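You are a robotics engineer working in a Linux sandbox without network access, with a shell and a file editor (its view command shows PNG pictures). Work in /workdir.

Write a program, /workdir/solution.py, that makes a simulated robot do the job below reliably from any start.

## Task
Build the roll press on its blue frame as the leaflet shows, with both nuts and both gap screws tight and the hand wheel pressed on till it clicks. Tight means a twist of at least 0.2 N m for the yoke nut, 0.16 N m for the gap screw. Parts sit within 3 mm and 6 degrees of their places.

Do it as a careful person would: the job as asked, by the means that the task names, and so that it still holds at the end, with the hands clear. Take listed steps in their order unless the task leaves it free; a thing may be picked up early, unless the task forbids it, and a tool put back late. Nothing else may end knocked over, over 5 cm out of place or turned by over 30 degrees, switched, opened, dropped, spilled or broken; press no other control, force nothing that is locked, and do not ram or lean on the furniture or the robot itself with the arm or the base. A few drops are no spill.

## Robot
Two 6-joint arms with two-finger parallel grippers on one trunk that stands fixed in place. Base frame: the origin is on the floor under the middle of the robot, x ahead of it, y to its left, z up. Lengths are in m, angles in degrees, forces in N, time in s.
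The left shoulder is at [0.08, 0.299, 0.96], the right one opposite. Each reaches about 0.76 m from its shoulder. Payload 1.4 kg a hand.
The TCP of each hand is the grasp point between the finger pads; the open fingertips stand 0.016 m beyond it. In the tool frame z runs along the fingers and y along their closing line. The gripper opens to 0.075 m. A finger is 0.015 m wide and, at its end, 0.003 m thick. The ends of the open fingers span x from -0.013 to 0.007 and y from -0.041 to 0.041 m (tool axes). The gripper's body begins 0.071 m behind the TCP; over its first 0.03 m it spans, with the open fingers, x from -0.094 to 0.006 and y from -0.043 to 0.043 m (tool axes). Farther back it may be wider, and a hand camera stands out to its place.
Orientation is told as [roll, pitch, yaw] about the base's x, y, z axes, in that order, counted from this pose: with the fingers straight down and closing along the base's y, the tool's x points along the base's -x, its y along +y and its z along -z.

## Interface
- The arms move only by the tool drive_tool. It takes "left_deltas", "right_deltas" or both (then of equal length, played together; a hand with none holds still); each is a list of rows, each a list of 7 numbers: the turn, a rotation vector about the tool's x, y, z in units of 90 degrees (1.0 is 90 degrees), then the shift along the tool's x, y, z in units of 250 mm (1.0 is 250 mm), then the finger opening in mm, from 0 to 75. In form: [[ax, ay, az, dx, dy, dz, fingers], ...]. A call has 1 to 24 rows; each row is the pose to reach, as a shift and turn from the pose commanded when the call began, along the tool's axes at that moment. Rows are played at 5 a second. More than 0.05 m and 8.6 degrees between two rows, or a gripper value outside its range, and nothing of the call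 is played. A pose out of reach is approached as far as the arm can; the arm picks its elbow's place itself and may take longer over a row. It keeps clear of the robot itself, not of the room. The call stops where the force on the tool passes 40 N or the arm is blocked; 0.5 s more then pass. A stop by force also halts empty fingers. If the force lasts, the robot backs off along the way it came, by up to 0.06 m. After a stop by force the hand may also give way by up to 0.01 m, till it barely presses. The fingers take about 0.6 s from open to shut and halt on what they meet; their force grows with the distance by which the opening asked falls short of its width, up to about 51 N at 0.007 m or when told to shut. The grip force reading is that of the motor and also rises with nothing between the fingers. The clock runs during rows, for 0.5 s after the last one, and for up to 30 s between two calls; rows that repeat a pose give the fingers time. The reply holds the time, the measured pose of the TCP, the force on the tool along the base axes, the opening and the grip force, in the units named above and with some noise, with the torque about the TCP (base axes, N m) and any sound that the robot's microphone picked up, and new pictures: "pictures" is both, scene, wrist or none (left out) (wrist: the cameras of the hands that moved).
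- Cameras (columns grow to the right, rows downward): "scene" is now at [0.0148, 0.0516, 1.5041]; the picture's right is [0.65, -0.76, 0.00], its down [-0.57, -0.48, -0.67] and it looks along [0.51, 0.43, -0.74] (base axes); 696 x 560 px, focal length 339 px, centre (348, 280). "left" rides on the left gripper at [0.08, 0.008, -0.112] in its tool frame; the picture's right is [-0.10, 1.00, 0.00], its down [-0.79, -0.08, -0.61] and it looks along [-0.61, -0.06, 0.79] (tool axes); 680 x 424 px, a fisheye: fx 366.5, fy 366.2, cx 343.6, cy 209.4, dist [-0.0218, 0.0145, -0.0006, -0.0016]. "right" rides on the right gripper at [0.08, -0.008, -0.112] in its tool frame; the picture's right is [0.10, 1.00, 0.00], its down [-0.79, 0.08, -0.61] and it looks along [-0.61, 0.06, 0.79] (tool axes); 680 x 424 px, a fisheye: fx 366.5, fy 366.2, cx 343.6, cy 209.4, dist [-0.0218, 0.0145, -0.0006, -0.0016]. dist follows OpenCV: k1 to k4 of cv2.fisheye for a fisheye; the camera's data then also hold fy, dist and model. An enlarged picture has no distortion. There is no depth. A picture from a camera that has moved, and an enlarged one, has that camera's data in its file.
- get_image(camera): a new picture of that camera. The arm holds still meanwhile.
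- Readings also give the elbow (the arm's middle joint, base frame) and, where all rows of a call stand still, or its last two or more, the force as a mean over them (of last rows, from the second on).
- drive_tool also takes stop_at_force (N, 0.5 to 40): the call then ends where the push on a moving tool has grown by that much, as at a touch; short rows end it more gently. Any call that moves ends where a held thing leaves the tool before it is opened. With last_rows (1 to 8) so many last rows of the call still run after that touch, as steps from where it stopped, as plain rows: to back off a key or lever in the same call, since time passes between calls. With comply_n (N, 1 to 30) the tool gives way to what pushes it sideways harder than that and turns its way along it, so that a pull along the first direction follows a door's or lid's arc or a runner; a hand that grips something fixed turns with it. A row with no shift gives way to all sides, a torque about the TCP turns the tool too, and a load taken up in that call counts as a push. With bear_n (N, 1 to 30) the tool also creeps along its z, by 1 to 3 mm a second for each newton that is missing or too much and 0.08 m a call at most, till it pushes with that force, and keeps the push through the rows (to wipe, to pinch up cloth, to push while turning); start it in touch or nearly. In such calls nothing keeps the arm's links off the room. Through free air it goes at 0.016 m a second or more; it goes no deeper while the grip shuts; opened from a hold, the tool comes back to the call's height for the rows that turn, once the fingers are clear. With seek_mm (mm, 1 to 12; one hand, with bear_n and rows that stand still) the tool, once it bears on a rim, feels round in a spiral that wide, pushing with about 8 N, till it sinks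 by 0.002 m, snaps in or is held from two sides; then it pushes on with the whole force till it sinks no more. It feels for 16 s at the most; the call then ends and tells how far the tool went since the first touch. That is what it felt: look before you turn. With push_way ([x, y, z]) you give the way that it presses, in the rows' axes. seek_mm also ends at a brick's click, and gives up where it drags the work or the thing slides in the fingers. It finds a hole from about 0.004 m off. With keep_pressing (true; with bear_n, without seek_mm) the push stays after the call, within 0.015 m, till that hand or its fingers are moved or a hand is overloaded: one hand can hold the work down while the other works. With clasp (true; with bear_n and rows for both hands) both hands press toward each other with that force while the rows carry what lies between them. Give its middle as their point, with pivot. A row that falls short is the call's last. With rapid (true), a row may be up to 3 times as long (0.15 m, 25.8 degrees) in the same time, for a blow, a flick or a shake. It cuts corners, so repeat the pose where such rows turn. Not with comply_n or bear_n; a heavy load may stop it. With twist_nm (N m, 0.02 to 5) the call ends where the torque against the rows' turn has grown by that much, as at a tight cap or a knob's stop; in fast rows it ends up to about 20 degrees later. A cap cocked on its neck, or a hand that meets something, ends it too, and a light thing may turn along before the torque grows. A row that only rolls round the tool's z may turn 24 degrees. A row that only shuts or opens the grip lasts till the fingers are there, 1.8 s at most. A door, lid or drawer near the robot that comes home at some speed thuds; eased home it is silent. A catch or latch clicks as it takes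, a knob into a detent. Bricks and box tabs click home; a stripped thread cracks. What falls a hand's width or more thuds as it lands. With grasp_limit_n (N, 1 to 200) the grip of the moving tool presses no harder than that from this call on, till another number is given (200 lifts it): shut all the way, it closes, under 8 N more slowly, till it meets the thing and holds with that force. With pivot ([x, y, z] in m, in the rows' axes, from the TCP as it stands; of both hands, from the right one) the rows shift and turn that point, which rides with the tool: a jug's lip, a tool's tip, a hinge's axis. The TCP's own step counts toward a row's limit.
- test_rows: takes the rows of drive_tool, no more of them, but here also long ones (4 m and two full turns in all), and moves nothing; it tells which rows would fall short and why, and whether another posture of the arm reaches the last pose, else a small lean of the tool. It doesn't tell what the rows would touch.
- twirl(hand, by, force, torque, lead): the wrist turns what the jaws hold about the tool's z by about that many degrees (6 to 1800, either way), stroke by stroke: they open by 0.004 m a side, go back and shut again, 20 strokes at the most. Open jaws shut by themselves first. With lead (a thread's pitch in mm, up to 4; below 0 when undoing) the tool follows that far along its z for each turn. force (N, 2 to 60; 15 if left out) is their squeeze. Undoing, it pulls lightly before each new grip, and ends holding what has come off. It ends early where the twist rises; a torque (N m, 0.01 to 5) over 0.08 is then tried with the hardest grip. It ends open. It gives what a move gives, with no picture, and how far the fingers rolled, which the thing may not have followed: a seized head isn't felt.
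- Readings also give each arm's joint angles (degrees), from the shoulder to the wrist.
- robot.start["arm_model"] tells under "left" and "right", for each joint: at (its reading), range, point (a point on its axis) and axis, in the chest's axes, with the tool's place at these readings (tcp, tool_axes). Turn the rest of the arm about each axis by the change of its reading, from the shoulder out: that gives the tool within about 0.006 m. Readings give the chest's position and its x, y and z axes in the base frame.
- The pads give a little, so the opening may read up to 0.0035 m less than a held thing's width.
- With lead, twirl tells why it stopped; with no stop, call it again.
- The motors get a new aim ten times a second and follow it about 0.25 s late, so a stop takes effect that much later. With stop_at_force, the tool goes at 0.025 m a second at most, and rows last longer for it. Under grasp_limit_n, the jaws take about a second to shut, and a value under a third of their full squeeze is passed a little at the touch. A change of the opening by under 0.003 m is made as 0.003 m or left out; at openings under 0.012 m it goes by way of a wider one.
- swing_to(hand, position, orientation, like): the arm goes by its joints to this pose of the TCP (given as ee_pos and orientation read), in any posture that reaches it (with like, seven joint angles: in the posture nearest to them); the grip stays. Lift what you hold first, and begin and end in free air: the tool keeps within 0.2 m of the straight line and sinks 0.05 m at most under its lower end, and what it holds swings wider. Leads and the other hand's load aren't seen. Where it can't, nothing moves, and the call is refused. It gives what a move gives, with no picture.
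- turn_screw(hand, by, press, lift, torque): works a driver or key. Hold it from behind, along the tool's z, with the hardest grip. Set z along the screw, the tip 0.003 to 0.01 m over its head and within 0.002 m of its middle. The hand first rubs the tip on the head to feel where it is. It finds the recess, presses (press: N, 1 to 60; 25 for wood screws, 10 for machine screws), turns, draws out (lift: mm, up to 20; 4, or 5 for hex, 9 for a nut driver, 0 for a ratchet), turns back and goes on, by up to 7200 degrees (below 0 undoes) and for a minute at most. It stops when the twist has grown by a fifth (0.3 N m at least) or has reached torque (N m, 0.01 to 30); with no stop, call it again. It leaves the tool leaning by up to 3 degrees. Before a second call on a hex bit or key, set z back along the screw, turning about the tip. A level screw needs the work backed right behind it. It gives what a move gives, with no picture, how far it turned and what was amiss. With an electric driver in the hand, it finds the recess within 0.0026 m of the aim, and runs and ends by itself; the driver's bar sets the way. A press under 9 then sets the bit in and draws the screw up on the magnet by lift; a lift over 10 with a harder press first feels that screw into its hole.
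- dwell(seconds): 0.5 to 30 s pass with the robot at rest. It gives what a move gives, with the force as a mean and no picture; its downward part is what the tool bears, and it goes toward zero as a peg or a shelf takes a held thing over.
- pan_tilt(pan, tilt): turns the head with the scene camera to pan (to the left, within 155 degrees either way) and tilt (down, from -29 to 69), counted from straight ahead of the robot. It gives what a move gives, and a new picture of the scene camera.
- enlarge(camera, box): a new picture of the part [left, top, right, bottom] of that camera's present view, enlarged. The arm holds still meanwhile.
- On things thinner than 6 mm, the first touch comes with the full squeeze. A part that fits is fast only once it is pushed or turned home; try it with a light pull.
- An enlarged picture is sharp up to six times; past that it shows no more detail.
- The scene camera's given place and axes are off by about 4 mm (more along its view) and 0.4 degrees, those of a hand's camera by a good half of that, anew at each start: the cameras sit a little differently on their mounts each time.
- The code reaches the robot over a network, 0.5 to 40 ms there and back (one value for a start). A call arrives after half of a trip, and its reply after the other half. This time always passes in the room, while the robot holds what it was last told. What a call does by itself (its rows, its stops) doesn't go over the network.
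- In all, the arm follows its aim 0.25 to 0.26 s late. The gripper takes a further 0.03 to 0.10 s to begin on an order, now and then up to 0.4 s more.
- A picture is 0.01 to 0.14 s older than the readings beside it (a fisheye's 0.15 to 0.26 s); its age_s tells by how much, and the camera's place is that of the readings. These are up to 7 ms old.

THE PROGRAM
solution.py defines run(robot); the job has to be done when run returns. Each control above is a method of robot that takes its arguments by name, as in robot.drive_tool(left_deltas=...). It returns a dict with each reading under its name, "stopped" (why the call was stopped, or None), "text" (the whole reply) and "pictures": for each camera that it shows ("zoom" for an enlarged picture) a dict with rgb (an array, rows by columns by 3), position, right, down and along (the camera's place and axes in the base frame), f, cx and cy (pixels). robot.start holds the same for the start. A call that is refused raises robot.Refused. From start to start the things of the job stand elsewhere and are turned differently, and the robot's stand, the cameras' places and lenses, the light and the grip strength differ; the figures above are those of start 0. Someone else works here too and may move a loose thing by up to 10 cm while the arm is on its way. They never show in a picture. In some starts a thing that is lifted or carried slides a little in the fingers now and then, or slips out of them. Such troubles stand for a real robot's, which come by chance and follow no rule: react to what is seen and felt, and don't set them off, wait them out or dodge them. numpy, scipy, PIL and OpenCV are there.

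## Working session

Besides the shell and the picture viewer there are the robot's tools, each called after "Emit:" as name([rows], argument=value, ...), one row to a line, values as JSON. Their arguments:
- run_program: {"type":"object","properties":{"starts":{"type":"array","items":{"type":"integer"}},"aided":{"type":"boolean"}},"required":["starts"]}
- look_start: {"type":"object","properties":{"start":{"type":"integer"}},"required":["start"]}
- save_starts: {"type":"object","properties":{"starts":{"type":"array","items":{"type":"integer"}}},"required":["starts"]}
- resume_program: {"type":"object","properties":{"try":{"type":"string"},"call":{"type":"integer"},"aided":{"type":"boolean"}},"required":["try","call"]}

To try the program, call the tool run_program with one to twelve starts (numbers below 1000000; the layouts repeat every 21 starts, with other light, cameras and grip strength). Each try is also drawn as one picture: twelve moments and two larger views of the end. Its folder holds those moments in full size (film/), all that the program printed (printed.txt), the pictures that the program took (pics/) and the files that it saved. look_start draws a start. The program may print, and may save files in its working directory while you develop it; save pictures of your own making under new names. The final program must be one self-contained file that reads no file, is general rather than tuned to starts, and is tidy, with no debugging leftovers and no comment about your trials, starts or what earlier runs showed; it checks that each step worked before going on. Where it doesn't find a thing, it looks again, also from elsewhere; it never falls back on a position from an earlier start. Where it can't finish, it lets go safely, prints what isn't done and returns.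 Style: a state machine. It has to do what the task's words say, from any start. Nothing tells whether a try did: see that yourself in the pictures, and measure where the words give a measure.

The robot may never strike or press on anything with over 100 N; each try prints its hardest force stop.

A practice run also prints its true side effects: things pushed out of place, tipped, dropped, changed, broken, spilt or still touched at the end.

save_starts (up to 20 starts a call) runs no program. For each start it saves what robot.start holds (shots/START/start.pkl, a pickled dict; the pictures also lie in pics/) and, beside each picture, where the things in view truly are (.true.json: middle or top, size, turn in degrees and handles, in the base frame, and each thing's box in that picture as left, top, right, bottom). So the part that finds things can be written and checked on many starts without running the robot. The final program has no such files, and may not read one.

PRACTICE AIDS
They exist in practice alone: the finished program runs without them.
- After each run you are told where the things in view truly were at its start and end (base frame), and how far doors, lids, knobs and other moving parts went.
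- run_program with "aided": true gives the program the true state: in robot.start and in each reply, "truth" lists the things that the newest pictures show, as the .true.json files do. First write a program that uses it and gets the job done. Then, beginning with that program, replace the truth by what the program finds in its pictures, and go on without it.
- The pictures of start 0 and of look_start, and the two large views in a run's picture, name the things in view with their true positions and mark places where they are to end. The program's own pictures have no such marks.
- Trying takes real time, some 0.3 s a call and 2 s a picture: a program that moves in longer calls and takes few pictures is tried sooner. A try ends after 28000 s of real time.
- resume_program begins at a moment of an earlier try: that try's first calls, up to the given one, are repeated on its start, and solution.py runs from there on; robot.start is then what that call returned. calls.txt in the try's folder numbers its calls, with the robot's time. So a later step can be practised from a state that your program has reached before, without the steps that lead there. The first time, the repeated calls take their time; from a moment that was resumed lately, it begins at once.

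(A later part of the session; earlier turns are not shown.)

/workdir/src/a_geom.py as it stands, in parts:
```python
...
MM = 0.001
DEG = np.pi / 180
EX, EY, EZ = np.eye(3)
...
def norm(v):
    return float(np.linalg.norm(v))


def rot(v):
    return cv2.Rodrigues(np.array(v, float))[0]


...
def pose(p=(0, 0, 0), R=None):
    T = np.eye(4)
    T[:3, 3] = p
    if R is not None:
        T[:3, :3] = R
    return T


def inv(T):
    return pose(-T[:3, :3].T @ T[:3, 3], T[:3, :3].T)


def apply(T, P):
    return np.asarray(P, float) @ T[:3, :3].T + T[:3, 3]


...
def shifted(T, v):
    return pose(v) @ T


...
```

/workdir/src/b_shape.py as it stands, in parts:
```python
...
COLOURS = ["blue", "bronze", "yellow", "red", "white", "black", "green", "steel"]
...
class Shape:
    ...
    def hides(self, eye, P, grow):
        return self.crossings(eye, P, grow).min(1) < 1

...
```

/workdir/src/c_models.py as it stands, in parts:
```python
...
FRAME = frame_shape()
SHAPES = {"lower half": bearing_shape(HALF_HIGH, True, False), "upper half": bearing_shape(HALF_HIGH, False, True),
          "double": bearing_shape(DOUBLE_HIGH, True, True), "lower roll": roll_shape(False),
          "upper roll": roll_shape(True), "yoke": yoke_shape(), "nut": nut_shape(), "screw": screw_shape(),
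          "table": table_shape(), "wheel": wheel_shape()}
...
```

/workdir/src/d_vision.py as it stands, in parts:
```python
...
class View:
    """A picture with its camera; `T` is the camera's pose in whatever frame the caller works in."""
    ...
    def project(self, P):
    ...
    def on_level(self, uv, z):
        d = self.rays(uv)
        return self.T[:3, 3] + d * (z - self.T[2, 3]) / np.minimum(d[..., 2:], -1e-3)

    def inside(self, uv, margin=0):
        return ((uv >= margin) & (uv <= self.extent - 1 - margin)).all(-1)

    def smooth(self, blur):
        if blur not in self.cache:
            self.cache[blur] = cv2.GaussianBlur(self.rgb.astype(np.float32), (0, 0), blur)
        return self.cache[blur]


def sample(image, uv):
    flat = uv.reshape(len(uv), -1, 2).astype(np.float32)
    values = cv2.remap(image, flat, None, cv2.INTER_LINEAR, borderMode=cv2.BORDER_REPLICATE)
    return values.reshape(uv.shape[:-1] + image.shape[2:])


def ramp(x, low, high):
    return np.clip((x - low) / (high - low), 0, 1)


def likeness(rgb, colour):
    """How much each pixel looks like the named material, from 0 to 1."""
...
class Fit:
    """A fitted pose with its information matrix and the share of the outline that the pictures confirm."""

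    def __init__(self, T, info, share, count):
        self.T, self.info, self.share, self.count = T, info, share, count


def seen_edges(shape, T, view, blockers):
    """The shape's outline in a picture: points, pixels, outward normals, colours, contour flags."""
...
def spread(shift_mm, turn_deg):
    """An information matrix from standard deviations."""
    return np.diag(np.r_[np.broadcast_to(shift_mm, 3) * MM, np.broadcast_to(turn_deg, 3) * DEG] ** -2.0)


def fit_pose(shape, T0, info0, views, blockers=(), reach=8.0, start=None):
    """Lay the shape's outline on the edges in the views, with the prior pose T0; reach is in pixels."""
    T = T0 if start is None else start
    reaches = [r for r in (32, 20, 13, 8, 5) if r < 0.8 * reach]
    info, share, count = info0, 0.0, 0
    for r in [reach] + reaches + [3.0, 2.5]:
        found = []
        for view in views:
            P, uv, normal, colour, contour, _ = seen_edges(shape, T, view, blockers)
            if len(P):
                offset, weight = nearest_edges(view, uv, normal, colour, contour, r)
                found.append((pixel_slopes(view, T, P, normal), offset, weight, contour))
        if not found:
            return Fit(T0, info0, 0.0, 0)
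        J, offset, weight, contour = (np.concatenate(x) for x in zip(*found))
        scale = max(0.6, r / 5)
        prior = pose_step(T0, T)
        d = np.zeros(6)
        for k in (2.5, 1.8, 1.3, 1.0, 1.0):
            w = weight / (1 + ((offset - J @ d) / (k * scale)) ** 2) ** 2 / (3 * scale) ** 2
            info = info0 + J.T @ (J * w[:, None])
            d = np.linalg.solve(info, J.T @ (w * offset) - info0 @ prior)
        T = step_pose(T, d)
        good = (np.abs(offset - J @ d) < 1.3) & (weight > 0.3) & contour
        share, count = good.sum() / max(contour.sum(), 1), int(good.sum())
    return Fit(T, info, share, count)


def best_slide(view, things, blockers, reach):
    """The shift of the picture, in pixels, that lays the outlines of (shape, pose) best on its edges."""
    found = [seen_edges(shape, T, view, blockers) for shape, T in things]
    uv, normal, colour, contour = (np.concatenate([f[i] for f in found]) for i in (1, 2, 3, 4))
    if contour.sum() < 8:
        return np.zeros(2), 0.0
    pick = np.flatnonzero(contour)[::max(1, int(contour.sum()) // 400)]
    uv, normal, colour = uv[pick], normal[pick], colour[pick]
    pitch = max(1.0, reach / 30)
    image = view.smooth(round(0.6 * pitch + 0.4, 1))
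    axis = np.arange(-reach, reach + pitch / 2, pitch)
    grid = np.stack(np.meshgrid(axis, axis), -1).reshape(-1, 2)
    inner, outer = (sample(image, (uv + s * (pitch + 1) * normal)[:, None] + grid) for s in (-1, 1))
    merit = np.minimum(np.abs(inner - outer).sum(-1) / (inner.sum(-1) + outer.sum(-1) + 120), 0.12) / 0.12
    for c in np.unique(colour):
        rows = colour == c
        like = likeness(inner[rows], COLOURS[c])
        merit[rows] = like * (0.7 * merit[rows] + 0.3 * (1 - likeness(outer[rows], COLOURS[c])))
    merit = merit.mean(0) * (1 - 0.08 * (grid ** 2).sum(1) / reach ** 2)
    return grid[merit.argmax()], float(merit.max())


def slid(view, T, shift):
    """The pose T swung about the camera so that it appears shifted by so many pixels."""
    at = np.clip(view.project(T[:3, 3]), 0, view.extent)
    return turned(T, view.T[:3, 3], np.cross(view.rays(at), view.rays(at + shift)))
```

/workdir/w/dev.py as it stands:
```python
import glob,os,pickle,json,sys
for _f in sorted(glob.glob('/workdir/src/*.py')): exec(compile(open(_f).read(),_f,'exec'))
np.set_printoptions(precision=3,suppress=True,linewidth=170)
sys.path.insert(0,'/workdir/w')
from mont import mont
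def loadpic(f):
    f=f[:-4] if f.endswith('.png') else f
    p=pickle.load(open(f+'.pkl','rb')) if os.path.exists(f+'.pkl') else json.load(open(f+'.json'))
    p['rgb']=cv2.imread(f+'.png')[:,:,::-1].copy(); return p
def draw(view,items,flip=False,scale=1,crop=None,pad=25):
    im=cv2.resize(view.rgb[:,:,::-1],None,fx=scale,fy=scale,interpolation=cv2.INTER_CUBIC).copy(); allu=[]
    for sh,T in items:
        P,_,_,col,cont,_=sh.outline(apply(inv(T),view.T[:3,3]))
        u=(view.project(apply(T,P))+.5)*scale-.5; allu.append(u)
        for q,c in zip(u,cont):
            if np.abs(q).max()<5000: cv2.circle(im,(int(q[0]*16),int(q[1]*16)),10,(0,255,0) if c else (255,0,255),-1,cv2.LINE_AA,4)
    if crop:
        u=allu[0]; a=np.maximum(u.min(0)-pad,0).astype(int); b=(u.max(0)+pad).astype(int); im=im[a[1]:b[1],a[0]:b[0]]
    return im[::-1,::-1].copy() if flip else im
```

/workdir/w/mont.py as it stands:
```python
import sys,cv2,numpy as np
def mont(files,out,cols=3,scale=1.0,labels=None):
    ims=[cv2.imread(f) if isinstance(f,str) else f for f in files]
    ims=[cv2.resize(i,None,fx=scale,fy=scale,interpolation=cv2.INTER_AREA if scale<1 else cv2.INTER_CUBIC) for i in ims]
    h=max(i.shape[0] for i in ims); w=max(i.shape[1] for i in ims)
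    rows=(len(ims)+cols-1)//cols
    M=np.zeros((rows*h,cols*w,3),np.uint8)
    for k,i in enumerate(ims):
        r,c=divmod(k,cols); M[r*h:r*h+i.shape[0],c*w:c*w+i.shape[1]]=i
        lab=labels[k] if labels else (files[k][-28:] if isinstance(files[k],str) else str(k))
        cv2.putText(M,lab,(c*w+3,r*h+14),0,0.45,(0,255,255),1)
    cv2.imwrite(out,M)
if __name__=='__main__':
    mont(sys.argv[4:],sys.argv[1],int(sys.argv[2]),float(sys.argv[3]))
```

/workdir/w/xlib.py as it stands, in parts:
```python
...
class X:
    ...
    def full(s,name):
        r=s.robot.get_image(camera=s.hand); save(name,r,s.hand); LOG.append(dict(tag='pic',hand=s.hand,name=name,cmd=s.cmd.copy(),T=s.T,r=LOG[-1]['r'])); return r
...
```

View /workdir/w/m1.png

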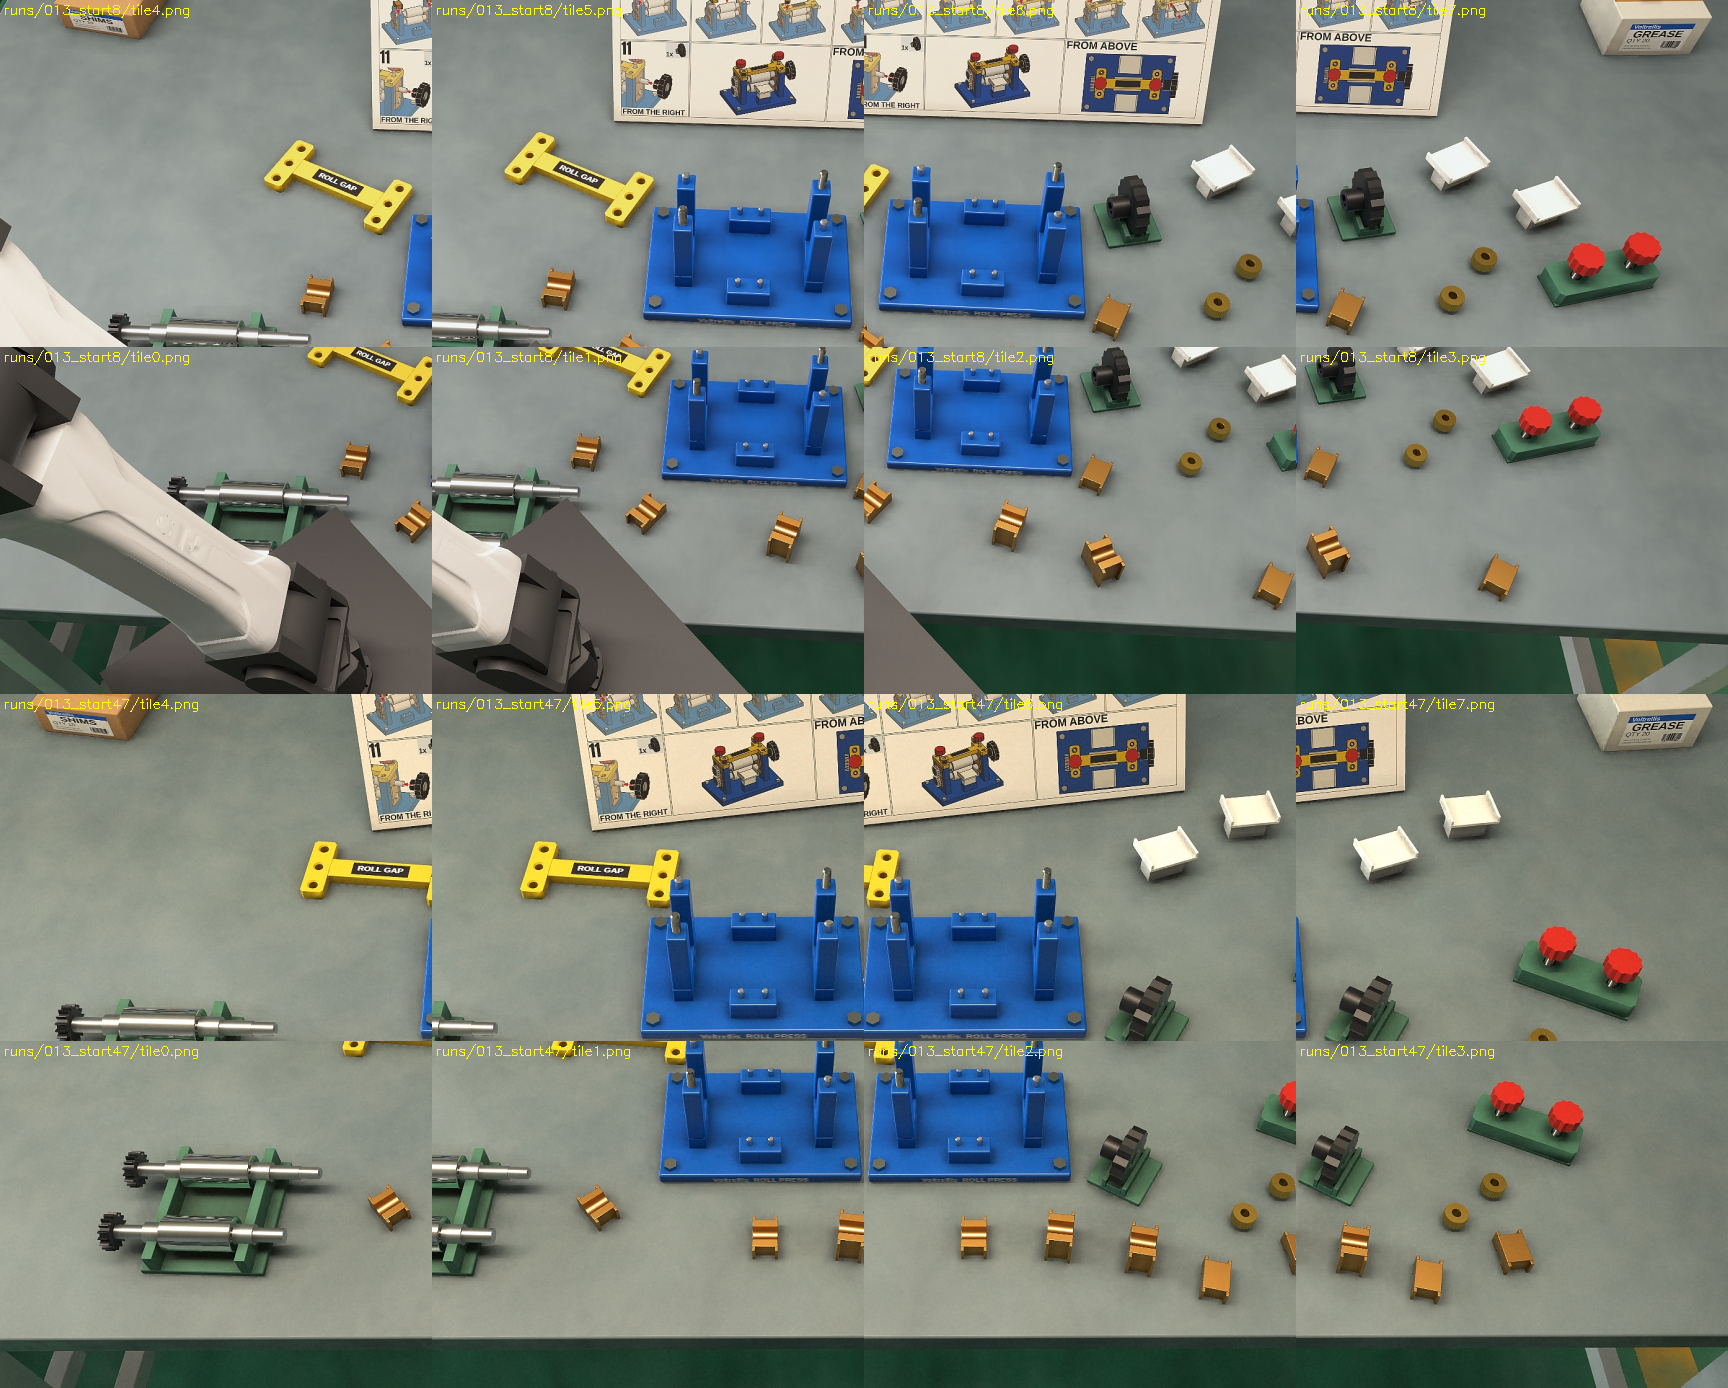

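```bash
cd /workdir
python3 - <<'E'
import re
s=open('/workdir/src/d_vision.py').read()
a=s.index('def best_slide'); b=s.index('def slid(')
new='''def coarse_maps(view, pitch):
    """The picture shrunk by `pitch`: its colours, and the direction and strength of its edges."""
    if ("coarse", pitch) not in view.cache:
        small = cv2.resize(view.smooth(0.7), None, fx=1 / pitch, fy=1 / pitch, interpolation=cv2.INTER_AREA)
        level = cv2.blur(small.mean(-1), (3, 3))[..., None] + 40
        gx, gy = (cv2.Sobel(small, cv2.CV_32F, i, 1 - i) / level for i in (1, 0))
        doubled = cv2.GaussianBlur(np.dstack([(gx * gx - gy * gy).sum(-1), 2 * (gx * gy).sum(-1)]), (0, 0), 0.7)
        doubled /= np.linalg.norm(doubled, axis=-1, keepdims=True) + 0.15
        colours = np.dstack([likeness(small, colour) for colour in COLOURS])
        view.cache["coarse", pitch] = colours, doubled
    return view.cache["coarse", pitch]


def best_slide(view, things, blockers, reach, pitch, points=90):
    """The shift of the picture, in pixels, that lays the outlines of (shape, pose) best on its edges."""
    found = [seen_edges(shape, T, view, blockers) for shape, T in things]
    uv, normal, colour, contour = (np.concatenate([f[i] for f in found]) for i in (1, 2, 3, 4))
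    if contour.sum() < 12:
        return np.zeros(2), 0.0
    pick = np.flatnonzero(contour)
    pick = pick[np.linspace(0, len(pick) - 1, min(points, len(pick))).astype(int)]
    pitch = max(1.0, round(2 * pitch) / 2)
    uv, normal, colour = (uv[pick] + 0.5) / pitch - 0.5, normal[pick], colour[pick, None]
    colours, doubled = coarse_maps(view, pitch)
    steps = np.arange(-int(reach / pitch), int(reach / pitch) + 1)
    grid = np.stack(np.meshgrid(steps, steps), -1).reshape(-1, 2)

    def cells(offset):
        at = np.rint(uv + offset * normal).astype(int)[:, None] + grid
        return np.clip(at[..., 1], 0, len(colours) - 1), np.clip(at[..., 0], 0, colours.shape[1] - 1)

    wanted = np.c_[normal[:, 0] ** 2 - normal[:, 1] ** 2, 2 * normal[:, 0] * normal[:, 1]]
    edge = np.maximum((doubled[cells(0)] * wanted[:, None]).sum(-1), 0)
    inner, outer = (colours[cells(offset) + (colour,)] for offset in (-1.5, 2))
    merit = ((0.25 + 0.75 * inner) * edge * 0.7 + 0.3 * inner * (1 - outer)).mean(0)
    merit *= 1 - 0.05 * (grid ** 2).sum(1) / max(1, steps[-1] ** 2)
    return grid[merit.argmax()] * pitch, float(merit.max())


'''
open('/workdir/src/d_vision.py','w').write(s[:a]+new+s[b:])
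E
cat > src/g_find.py <<'E'
# ---------------------------------------------------------------- finding things on the bench

class Kind:
    """How a part is recognised: the colour, place (mm) and size (mm) of its most striking patch."""

    def __init__(self, colour, patch, size, height, period, yaw_step):
        self.colour, self.patch, self.size = colour, np.array(patch) * MM, size * MM
        self.height, self.period, self.yaw_step = height * MM, period * DEG, yaw_step * DEG


KINDS = {"lower half": Kind("bronze", (0, 0, 9), 30, 0, 180, 15), "upper half": Kind("bronze", (0, 0, 9), 30, 0, 180, 15),
         "double": Kind("bronze", (0, 0, 17), 30, 0, 180, 15), "nut": Kind("bronze", (0, 0, 11), 30, 0, 0, 0),
         "yoke": Kind("yellow", (0, 62, 6), 44, 0, 180, 5), "screw": Kind("red", (0, 0, 46), 28, 4, 0, 0),
         "table": Kind("white", (0, 0, 30), 44, 0, 180, 10), "wheel": Kind("black", (0, 10, 0), 40, 36, 360, 10),
         "lower roll": Kind("black", (0, 85, 0), 22, 31, 360, 3), "upper roll": Kind("black", (0, 85, 0), 22, 31, 360, 3)}
BENCH_AREA = np.array([[-0.27, -0.55], [0.28, 0.48]])


def scale_at(view, point):
    """Pixels per metre at a point."""
    return view.f[0] / norm(point - view.T[:3, 3])


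def patches(view, colour, size, height):
    """The places on the bench where a patch of this colour and size stands out in the picture."""
    cell = 2 * MM
    axes = [np.arange(BENCH_AREA[0, i], BENCH_AREA[1, i], cell) for i in range(2)]
    ground = np.dstack(np.meshgrid(*axes, indexing="ij") + [np.full((len(axes[0]), len(axes[1])), height)])
    uv = view.project(ground)
    image = sample(view.smooth(1.5), uv)
    light = np.log(image.mean(-1) + 15)
    light -= np.median(light[view.inside(uv)]) if view.inside(uv).any() else 0
    mask = likeness(image, colour)
    if colour == "white":
        mask *= ramp(light, 0.12, 0.3)
    if colour == "black":
        mask = ramp(light, -0.35, -0.7) * (1 - likeness(image, "green")) * (1 - likeness(image, "blue"))
    inner, outer = (cv2.GaussianBlur(mask.astype(np.float32), (0, 0), k * size / cell) for k in (0.3, 0.75))
    merit = inner - outer
    peaks = (merit == cv2.dilate(merit, np.ones((9, 9)))) & (merit > 0.14) & view.inside(uv, 5)
    return ground[peaks]


def level_prior(shift_mm, height_mm, lean_deg, yaw_deg):
    return spread((shift_mm, shift_mm, height_mm), (lean_deg, lean_deg, yaw_deg))


def match(view, kind, patch, blockers):
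    """The best fit of one kind of part at a patch, and how well it explains the picture."""
    shape, spec = SHAPES[kind], KINDS[kind]
    scale = scale_at(view, patch)
    centre = view.on_level(view.project(patch), spec.height + spec.patch[2])
    turn = 2 * np.pi if spec.patch[1] else spec.period
    tries = []
    for yaw in np.arange(0, turn, spec.yaw_step) if turn else [0]:
        T = pose(centre, rot(yaw * EZ)) @ pose(-spec.patch)
        shift, merit = best_slide(view, [(shape, T)], blockers, 0.4 * spec.size * scale, 1.3 * MM * scale)
        tries.append((merit, shifted(T, view.on_level(view.project(centre) + shift, centre[2]) - centre)))
    tries.sort(key=lambda t: -t[0])
    prior = level_prior(5, 1, 0.4, 10)
    fits = [fit_pose(shape, T, prior, [view], blockers, max(5, 3 * MM * scale)) for merit, T in tries[:2] if merit > 0.3]
    return max(fits, key=lambda fit: fit.merit, default=None)


def detect(views, kinds, blockers):
    """The parts of these kinds that the pictures show on the bench, as (kind, fit), the surest first."""
    found = []
    for colour, size in sorted({(KINDS[k].colour, KINDS[k].size) for k in kinds}):
        rivals = [k for k in KINDS if (KINDS[k].colour, KINDS[k].size) == (colour, size)]
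        height = KINDS[rivals[0]].height + KINDS[rivals[0]].patch[2]
        seeds = [(view, p) for view in views for p in patches(view, colour, size, height)]
        seeds.sort(key=lambda s: np.abs(s[0].project(s[1]) / s[0].extent - 0.5).max())
        done = []
        for view, patch in seeds:
            if any(norm(patch - p) < 0.45 * size for p in done) or hidden(view, patch, blockers):
                continue
            fits = [(k, match(view, k, patch, blockers)) for k in rivals]
            kind, fit = max(fits, key=lambda f: f[1].merit if f[1] else 0)
            if fit and fit.merit > SURE_MERIT:
                found.append((kind, fit))
                done.append(patch)
    found.sort(key=lambda f: -f[1].merit)
    kept = []
    for kind, fit in found:
        if all(norm(fit.T[:3, 3] - other.T[:3, 3]) > 0.02 for _, other in kept):
            kept.append((kind, fit))
    return [f for f in kept if f[0] in kinds]


def hidden(view, point, blockers):
    return any(shape.hides(apply(inv(T), view.T[:3, 3]), apply(inv(T), [point]), grow)[0] for shape, T, grow in blockers)


SURE_MERIT = 0.4
E
python3 - <<'E'
s=open('/workdir/src/d_vision.py').read()
s=s.replace('''    def __init__(self, T, info, share, count):
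        self.T, self.info, self.share, self.count = T, info, share, count
''','''    def __init__(self, T, info, share=0.0, merit=0.0, count=0):
        self.T, self.info, self.share, self.merit, self.count = T, info, share, merit, count
''')
s=s.replace("    info, share, count = info0, 0.0, 0\n","")
s=s.replace("return Fit(T0, info0, 0.0, 0)","return Fit(T0, info0)")
s=s.replace('''        good = (np.abs(offset - J @ d) < 1.3) & (weight > 0.3) & contour
        share, count = good.sum() / max(contour.sum(), 1), int(good.sum())
    return Fit(T, info, share, count)
''','''    agree = np.minimum(weight * np.where(contour, 1, 4) * 1.5, 1) / (1 + ((offset - J @ d) / 1.0) ** 4)
    share = agree[contour].sum() / (contour.sum() + 5)
    return Fit(T, info, share, agree.sum() / (len(agree) + 10), int(agree[contour].sum()))
''')
open('/workdir/src/d_vision.py','w').write(s)
E
cat > w/t9.py <<'E'
exec(open('/workdir/w/dev.py').read())
import time
F=pickle.load(open('w/frames.pkl','rb'))
NAMES={'lower roll':'lower roll','long-ended upper roll':'upper roll','press yoke':'yoke','double bearing':'double','feed table':'table','yoke nut':'nut','gap screw':'screw','hand wheel':'wheel'}
def tkind(t): return NAMES.get(t['name']) or ('lower half' if t['tilt']<90 else 'upper half')
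def scene(s):
    d=f'runs/013_start{s}/'
    V=[View(loadpic(d+f'tile{k}')) for k in range(8)]
    T=F[s%21]; sh,m=best_slide(V[5],[(FRAME,T)],[],40,2); T=slid(V[5],T,sh)
    fit=fit_pose(FRAME,T,spread(10,(.5,.5,2)),[V[5],V[1],V[6],V[2]],[],8)
    return [v.at(inv(fit.T)@v.told) for v in V],fit,pickle.load(open(d+'truth.pkl','rb'))
if __name__=='__main__':
  for s in map(int,sys.argv[1:]):
    V,fit,truth=scene(s); t0=time.time()
    D=detect(V,list(KINDS),[(FRAME,np.eye(4),1*MM)])
    print(s,'frame',round(fit.share,2),'time',round(time.time()-t0,1),len(D))
    out=[]; used=set()
    for k,f in D:
        c=apply(F[s%21]@f.T,SHAPES[k].middle); m=[t for t in truth if norm(c[:2]-t['centre'][:2])<.02]
        if m: used.add(id(m[0]))
        out.append(f"{k}:{f.merit:.2f}"+(('' if tkind(m[0])==k else '!WRONG ')+f"({norm(c-m[0]['centre'])*1000:.0f})" if m else f' ?{f.T[:2,3]}' if truth else ''))
    print('  ',', '.join(out),'| missing',[tkind(t) for t in truth if id(t) not in used])
E
(python3 w/t9.py 1 8 47 9 70 > w/o1.txt 2>&1 & python3 w/t9.py 21 2 25 32 55 > w/o2.txt 2>&1; wait); cat w/o1.txt w/o2.txt
```

```text
Traceback (most recent call last):
  File "/workdir/w/t9.py", line 15, in <module>
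    D=detect(V,list(KINDS),[(FRAME,np.eye(4),1*MM)])
  File "/workdir/src/g_find.py", line 71, in detect
    seeds = [(view, p) for view in views for p in patches(view, colour, size, height)]
                                                  ~~~~~~~^^^^^^^^^^^^^^^^^^^^^^^^^^^^
  File "/workdir/src/g_find.py", line 28, in patches
    ground = np.dstack(np.meshgrid(*axes, indexing="ij") + [np.full((len(axes[0]), len(axes[1])), height)])
                       ~~~~~~~~~~~~~~~~~~~~~~~~~~~~~~~~~~^~~~~~~~~~~~~~~~~~~~~~~~~~~~~~~~~~~~~~~~~~~~~~~~~
TypeError: can only concatenate tuple (not "list") to tuple
Traceback (most recent call last):
  File "/workdir/w/t9.py", line 15, in <module>
    D=detect(V,list(KINDS),[(FRAME,np.eye(4),1*MM)])
  File "/workdir/src/g_find.py", line 71, in detect
    seeds = [(view, p) for view in views for p in patches(view, colour, size, height)]
                                                  ~~~~~~~^^^^^^^^^^^^^^^^^^^^^^^^^^^^
  File "/workdir/src/g_find.py", line 28, in patches
    ground = np.dstack(np.meshgrid(*axes, indexing="ij") + [np.full((len(axes[0]), len(axes[1])), height)])
                       ~~~~~~~~~~~~~~~~~~~~~~~~~~~~~~~~~~^~~~~~~~~~~~~~~~~~~~~~~~~~~~~~~~~~~~~~~~~~~~~~~~~
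TypeError: can only concatenate tuple (not "list") to tuple
```

```bash
cd /workdir && sed -i 's/np.dstack(np.meshgrid(\*axes, indexing="ij") + \[np.full((len(axes\[0\]), len(axes\[1\])), height)\])/np.stack(np.broadcast_arrays(axes[0][:, None], axes[1], height), -1)/' src/g_find.py
export OMP_NUM_THREADS=1 OPENBLAS_NUM_THREADS=1; (python3 w/t9.py 1 8 47 9 70 > w/o1.txt 2>&1 & python3 w/t9.py 21 2 25 32 55 > w/o2.txt 2>&1; wait); cat w/o1.txt w/o2.txt
```

```text
1 frame 0.76 time 123.1 20
   nut:0.91(10), nut:0.84(9), lower half:0.82(11), lower half:0.82!WRONG (20), lower half:0.81(11), table:0.80(9), yoke:0.79(12), double:0.79(10), upper half:0.72(10), wheel:0.71(10), upper half:0.70(11), screw:0.67(9), screw:0.64(9), table:0.58(9), upper roll:0.57(10), lower roll:0.55(10), wheel:0.42 ?[-0.274  0.467], nut:0.41 ?[0.244 0.114], nut:0.41 ?[0.03 0.32], table:0.41 ?[0.303 0.03 ] | missing []
8 frame 0.8 time 136.3 20
   nut:0.91(7), yoke:0.89(8), lower half:0.87(7), nut:0.87(6), lower half:0.82(8), upper half:0.78(7), double:0.78(8), double:0.77(8), upper half:0.76(7), wheel:0.71(7), screw:0.65(7), screw:0.65(7), table:0.61(6), table:0.57(7), upper roll:0.54(7), lower roll:0.46 ?[0.244 0.188], lower roll:0.43 ?[ 0.138 -0.156], table:0.42 ?[0.213 0.048], nut:0.41 ?[0.11 0.26], nut:0.40 ?[0.054 0.142] | missing ['lower roll']
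47 frame 0.81 time 90.7 22
   nut:0.93(6), nut:0.91(6), yoke:0.89(6), double:0.88(5), upper half:0.87!WRONG (5), lower half:0.86(5), upper half:0.83(5), upper half:0.82(5), double:0.79(5), wheel:0.78(5), screw:0.66(6), screw:0.65(6), table:0.64(7), upper roll:0.58(5), table:0.58(6), lower roll:0.53(6), upper half:0.47 ?[0.107 0.095], nut:0.46 ?[0.287 0.17 ], table:0.44 ?[0.266 0.124], nut:0.43 ?[0.108 0.227], lower roll:0.41 ?[0.239 0.039], nut:0.41 ?[0.146 0.092] | missing []
9 frame 0.82 time 109.2 19
   nut:0.88, nut:0.87, yoke:0.85, upper half:0.80, upper half:0.80, lower half:0.79, wheel:0.78, double:0.78, double:0.77, lower half:0.71, screw:0.57, table:0.55, upper roll:0.52, screw:0.52, yoke:0.48, table:0.46, lower roll:0.46, upper half:0.43, lower roll:0.42 | missing []
70 frame 0.81 time 105.2 20
   yoke:0.92(7), nut:0.91(12), double:0.91(10), nut:0.90(14), table:0.84(15), upper half:0.82(12), lower half:0.81(9), lower half:0.81(9), upper half:0.77(13), double:0.77(10), wheel:0.65(12), screw:0.62(13), screw:0.58(14), table:0.54(13), lower roll:0.49(8), upper roll:0.49(8), yoke:0.47 ?[-0.334 -0.453], table:0.46 ?[ 0.212 -0.076], table:0.41 ?[ 0.296 -0.14 ], table:0.41 ?[0.23  0.148] | missing []
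21 frame 0.78 time 107.0 17
   nut:0.89(2), nut:0.76(3), lower half:0.74!WRONG (10), lower half:0.73!WRONG (10), yoke:0.73(6), upper half:0.70(2), lower half:0.69(4), upper half:0.67(3), screw:0.64(4), screw:0.63(4), table:0.59(6), upper roll:0.56(6), lower half:0.56(5), table:0.52(5), table:0.48 ?[ 0.272 -0.019], wheel:0.48(3), table:0.44 ?[ 0.193 -0.09 ] | missing ['lower roll']
2 frame 0.75 time 95.4 18
   nut:0.89(3), nut:0.88(3), yoke:0.79(2), double:0.75(3), table:0.73(2), lower half:0.73(2), lower half:0.72!WRONG (15), upper half:0.71(3), lower half:0.70(3), upper half:0.64(3), screw:0.59(3), screw:0.57(3), table:0.55(1), wheel:0.54(3), table:0.50 ?[ 0.15  -0.111], lower roll:0.47(3), lower roll:0.47!WRONG (8), upper half:0.47 ?[ 0.208 -0.107] | missing []
25 frame 0.79 time 111.4 20
   nut:0.90(3), nut:0.90(2), yoke:0.89(3), lower half:0.86(3), lower half:0.82(3), double:0.78(3), upper half:0.76(2), upper half:0.73(2), double:0.70(2), wheel:0.70(2), screw:0.67(3), table:0.62(2), table:0.59(2), upper roll:0.56(4), screw:0.55(3), lower roll:0.53(4), upper half:0.46 ?[0.144 0.1  ], upper half:0.43 ?[0.119 0.096], lower roll:0.42 ?[0.245 0.157], upper half:0.41 ?[0.089 0.224] | missing []
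32 frame 0.81 time 123.3 19
   nut:0.92, nut:0.88, lower half:0.84, yoke:0.84, lower half:0.83, double:0.81, wheel:0.79, upper half:0.79, double:0.78, table:0.70, screw:0.65, table:0.65, lower half:0.63, screw:0.63, upper roll:0.61, lower roll:0.57, nut:0.44, upper half:0.43, nut:0.43 | missing []
55 frame 0.81 time 124.4 19
   nut:0.93(4), nut:0.91(2), yoke:0.91(10), double:0.88(4), table:0.88(8), upper half:0.86(3), lower half:0.84(6), double:0.82(4), lower half:0.81(5), wheel:0.75(4), table:0.73(6), upper half:0.72(3), screw:0.69(4), screw:0.68(4), upper roll:0.60(9), lower roll:0.60(9), lower roll:0.51 ?[0.317 0.205], upper half:0.47 ?[0.078 0.341], nut:0.40 ?[0.032 0.338] | missing []
```

```bash
cd /workdir && ls runs/008_start1/*.png | xargs -n1 basename | tr '\n' ' '; cat w/t6.py | head -50; grep -h -o '"name": "hand wheel"[^}]*' shots/1/pics/000_scene.true.json
```

```text
db2_0.png db2_1.png db2_2.png db2_3.png db2_f.png db_0.png db_1.png db_2.png db_3.png db_f.png film.png fr1_0.png fr1_f.png fr2_0.png fr2_f.png ft2_0.png ft2_f.png ft_0.png ft_f.png gs_0.png gs_f.png hw2_0.png hw2_f.png hw_0.png hw_f.png rl2_0.png rl2_1.png rl2_2.png rl2_f.png rl3_0.png rl3_f.png rl_0.png rl_1.png rl_2.png rl_f.png s0.png s1.png s2.png s3.png s4.png s5.png yk_0.png yk_f.png yn_0.png yn_f.png from ba import *
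D='runs/008_start1/'
def P(x,y,z,yaw): return pose([x,y,z],rot(yaw*DEG*EZ))
def collect(S,T,names,reach=150,tag=None,ims=None):
    out=[]
    for n in names:
        v=View(loadpic(D+n)); r=reach if n[0]!='s' else 25
        u=v.project(T[:3,3])
        if not v.inside(u,-60): continue
        s,m=best_slide(v,[(S,T)],[],r); f=fit_pose(S,T,spread(15,4),[v],reach=24 if n[0]!='s' else 6,start=slid(v,T,s)); f=fit_pose(S,T,spread(15,4),[v],reach=8,start=f.T)
        print(n,round(m,2),round(f.share,2),f.count,end='; ')
        if f.share>.25: out.append([v,f.T,[],tag,n])
    return out
ims=[]
def show(S,o): ims.append(cv2.resize((im:=draw(o[0],[(S,o[1])],o[4][0]!='s',2,1)),None,fx=480/max(im.shape),fy=480/max(im.shape),interpolation=cv2.INTER_AREA))
K={'up':('h1',1,0),'down':('h1',0,1),'dbl':('h2',1,1)}
def bb(d,o): k=K[o[3]]; return bearing(d,d[k[0]],k[1],k[2])
obs=[]
for tag,T,names in [('dbl',P(.465,-.071,.74,12),['db_0','db2_0','s1']),('dbl',P(.397,-.028,.74,-8),['db2_1','s1']),('down',P(.394,-.081,.74,-3),['db2_2','s1']),('up',P(.475,.01,.74,-19),['db_3','db2_3','s1']),('up',P(.472,.091,.74,-14),['s1'])]:
    obs+=collect(bb(BEAR,[0,0,0,tag]),T,names,tag=tag)
d=bundle(bb,BEAR,obs,list(BEAR),fix={'w':.01},crease=.5)
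for o in obs[1:4:2]+obs[5:6]+obs[8:9]: show(bb(d,o),o)
for build,d0,fix,items in [(yoke,YOKE,{'sy':.01},[(P(.638,.264,.74,-11),['yk_0','rl_0','s3'])]),(nut,NUT,{'h':.2},[(P(.427,-.329,.74,0),['yn_0','s2']),(P(.391,-.188,.74,0),['s2'])]),(screw,SCREW,{'h':.01},[(P(.565,-.272,.744,0),['gs_0','s5']),(P(.568,-.332,.744,0),['gs_0','s5'])]),(table,TABLE,{'y':.01},[(P(.732,-.252,.74,9),['ft_0','ft2_0','s5']),(P(.663,-.248,.74,-21),['ft_0','ft2_0','s5'])]),(wheel,WHEEL,{'e':.2},[(P(.54,-.188,.776,-1),['hw_0','hw2_0','s5'])])]:
    obs=[]
    for T,names in items: obs+=collect(build(d0),T,names,100)
    d=bundle(build,d0,obs,list(d0),sig=2,fix=fix,crease=.5,reaches=(12,8,6,4,3,3))
    show(build(d),obs[0]); 
    if build in(table,wheel): show(build(d),obs[-2])
def rb(d,o): return roll(d,o[3])
obs=collect(roll(ROLL,1),P(.5044,.2388,.771,15),['s0','rl_0','rl2_0'],60,1)+collect(roll(ROLL,0),P(.435,.2197,.771,15),['s0','rl2_0'],60,0)
d=bundle(rb,ROLL,obs,list(ROLL),sig=2,fix={'t':.3,'g1':.3},reaches=(12,8,6,4,3,3)); show(rb(d,obs[0]),obs[0])
mont(ims,'w/m1.png',4)
"name": "hand wheel", "centre": [0.54, -0.173, 0.776], "size": [0.061, 0.061, 0.034], "yaw": -1.0, "tilt": 90, "foot_top_z": [0.743, 0.809], "box": [387, 275, 400, 296]
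```

```bash
cd /workdir && python3 - <<'E'
import cv2,sys
sys.path.insert(0,'w')
from mont import mont
a=cv2.imread('runs/013_start8/tile6.png'); b=cv2.imread('runs/013_start47/tile0.png'); c=cv2.imread('runs/013_start47/tile6.png')
print(a.shape)
mont([cv2.resize(a[20:190,310:560],None,fx=3,fy=3,interpolation=cv2.INTER_CUBIC),cv2.resize(b[150:400,140:550],None,fx=2,fy=2,interpolation=cv2.INTER_CUBIC)],'w/m1.png',2,1)
E
```

```text
(560, 696, 3)
```

View /workdir/w/m1.png

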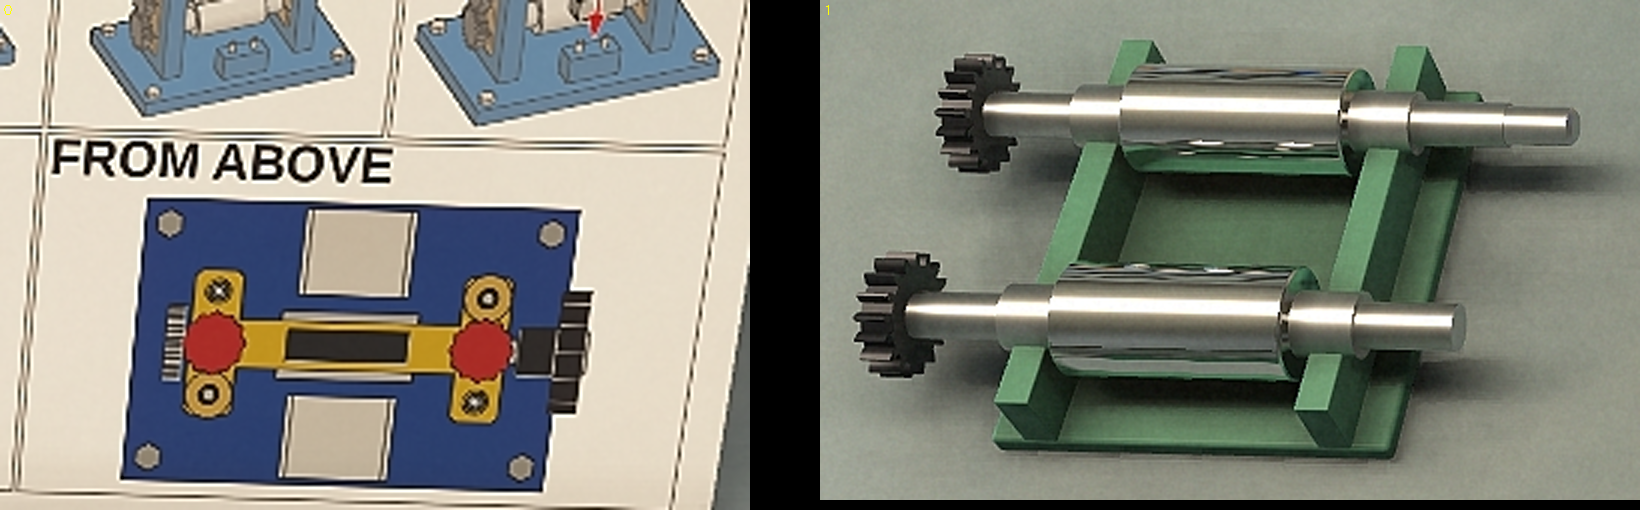

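```bash
cd /workdir && cat > w/t10.py <<'E'
exec(open('/workdir/w/dev.py').read())
D='runs/008_start1/'
def P(x,y,z,yaw): return pose([x,y,z],rot(yaw*DEG*EZ))
ims=[]
for k,T,n in [('table',P(.663,-.248,.74,-21),'ft_0'),('table',P(.663,-.248,.74,-21),'ft2_0'),('wheel',P(.54,-.188,.776,-1),'hw_0'),('wheel',P(.54,-.188,.776,-1),'hw2_0'),('screw',P(.565,-.272,.744,0),'gs_0'),('upper roll',P(.5044,.2388,.771,15),'rl2_0')]:
    S=SHAPES[k]; v=View(loadpic(D+n)); s,m=best_slide(v,[(S,T)],[],120,3); f=fit_pose(S,T,spread(15,4),[v],reach=24,start=slid(v,T,s)); f=fit_pose(S,T,spread(15,4),[v],reach=8,start=f.T)
    print(k,round(m,2),round(f.share,2),round(f.merit,2))
    im=draw(v,[(S,f.T)],True,2,1,50); ims.append(cv2.resize(im,None,fx=600/max(im.shape),fy=600/max(im.shape),interpolation=cv2.INTER_AREA))
mont(ims,'w/m1.png',3)
E
python3 w/t10.py
```

```text
table 0.51 0.6 0.66
table 0.52 0.55 0.52
wheel 0.52 0.34 0.33
wheel 0.42 0.37 0.34
screw 0.6 0.38 0.34
upper roll 0.38 0.4 0.37
```

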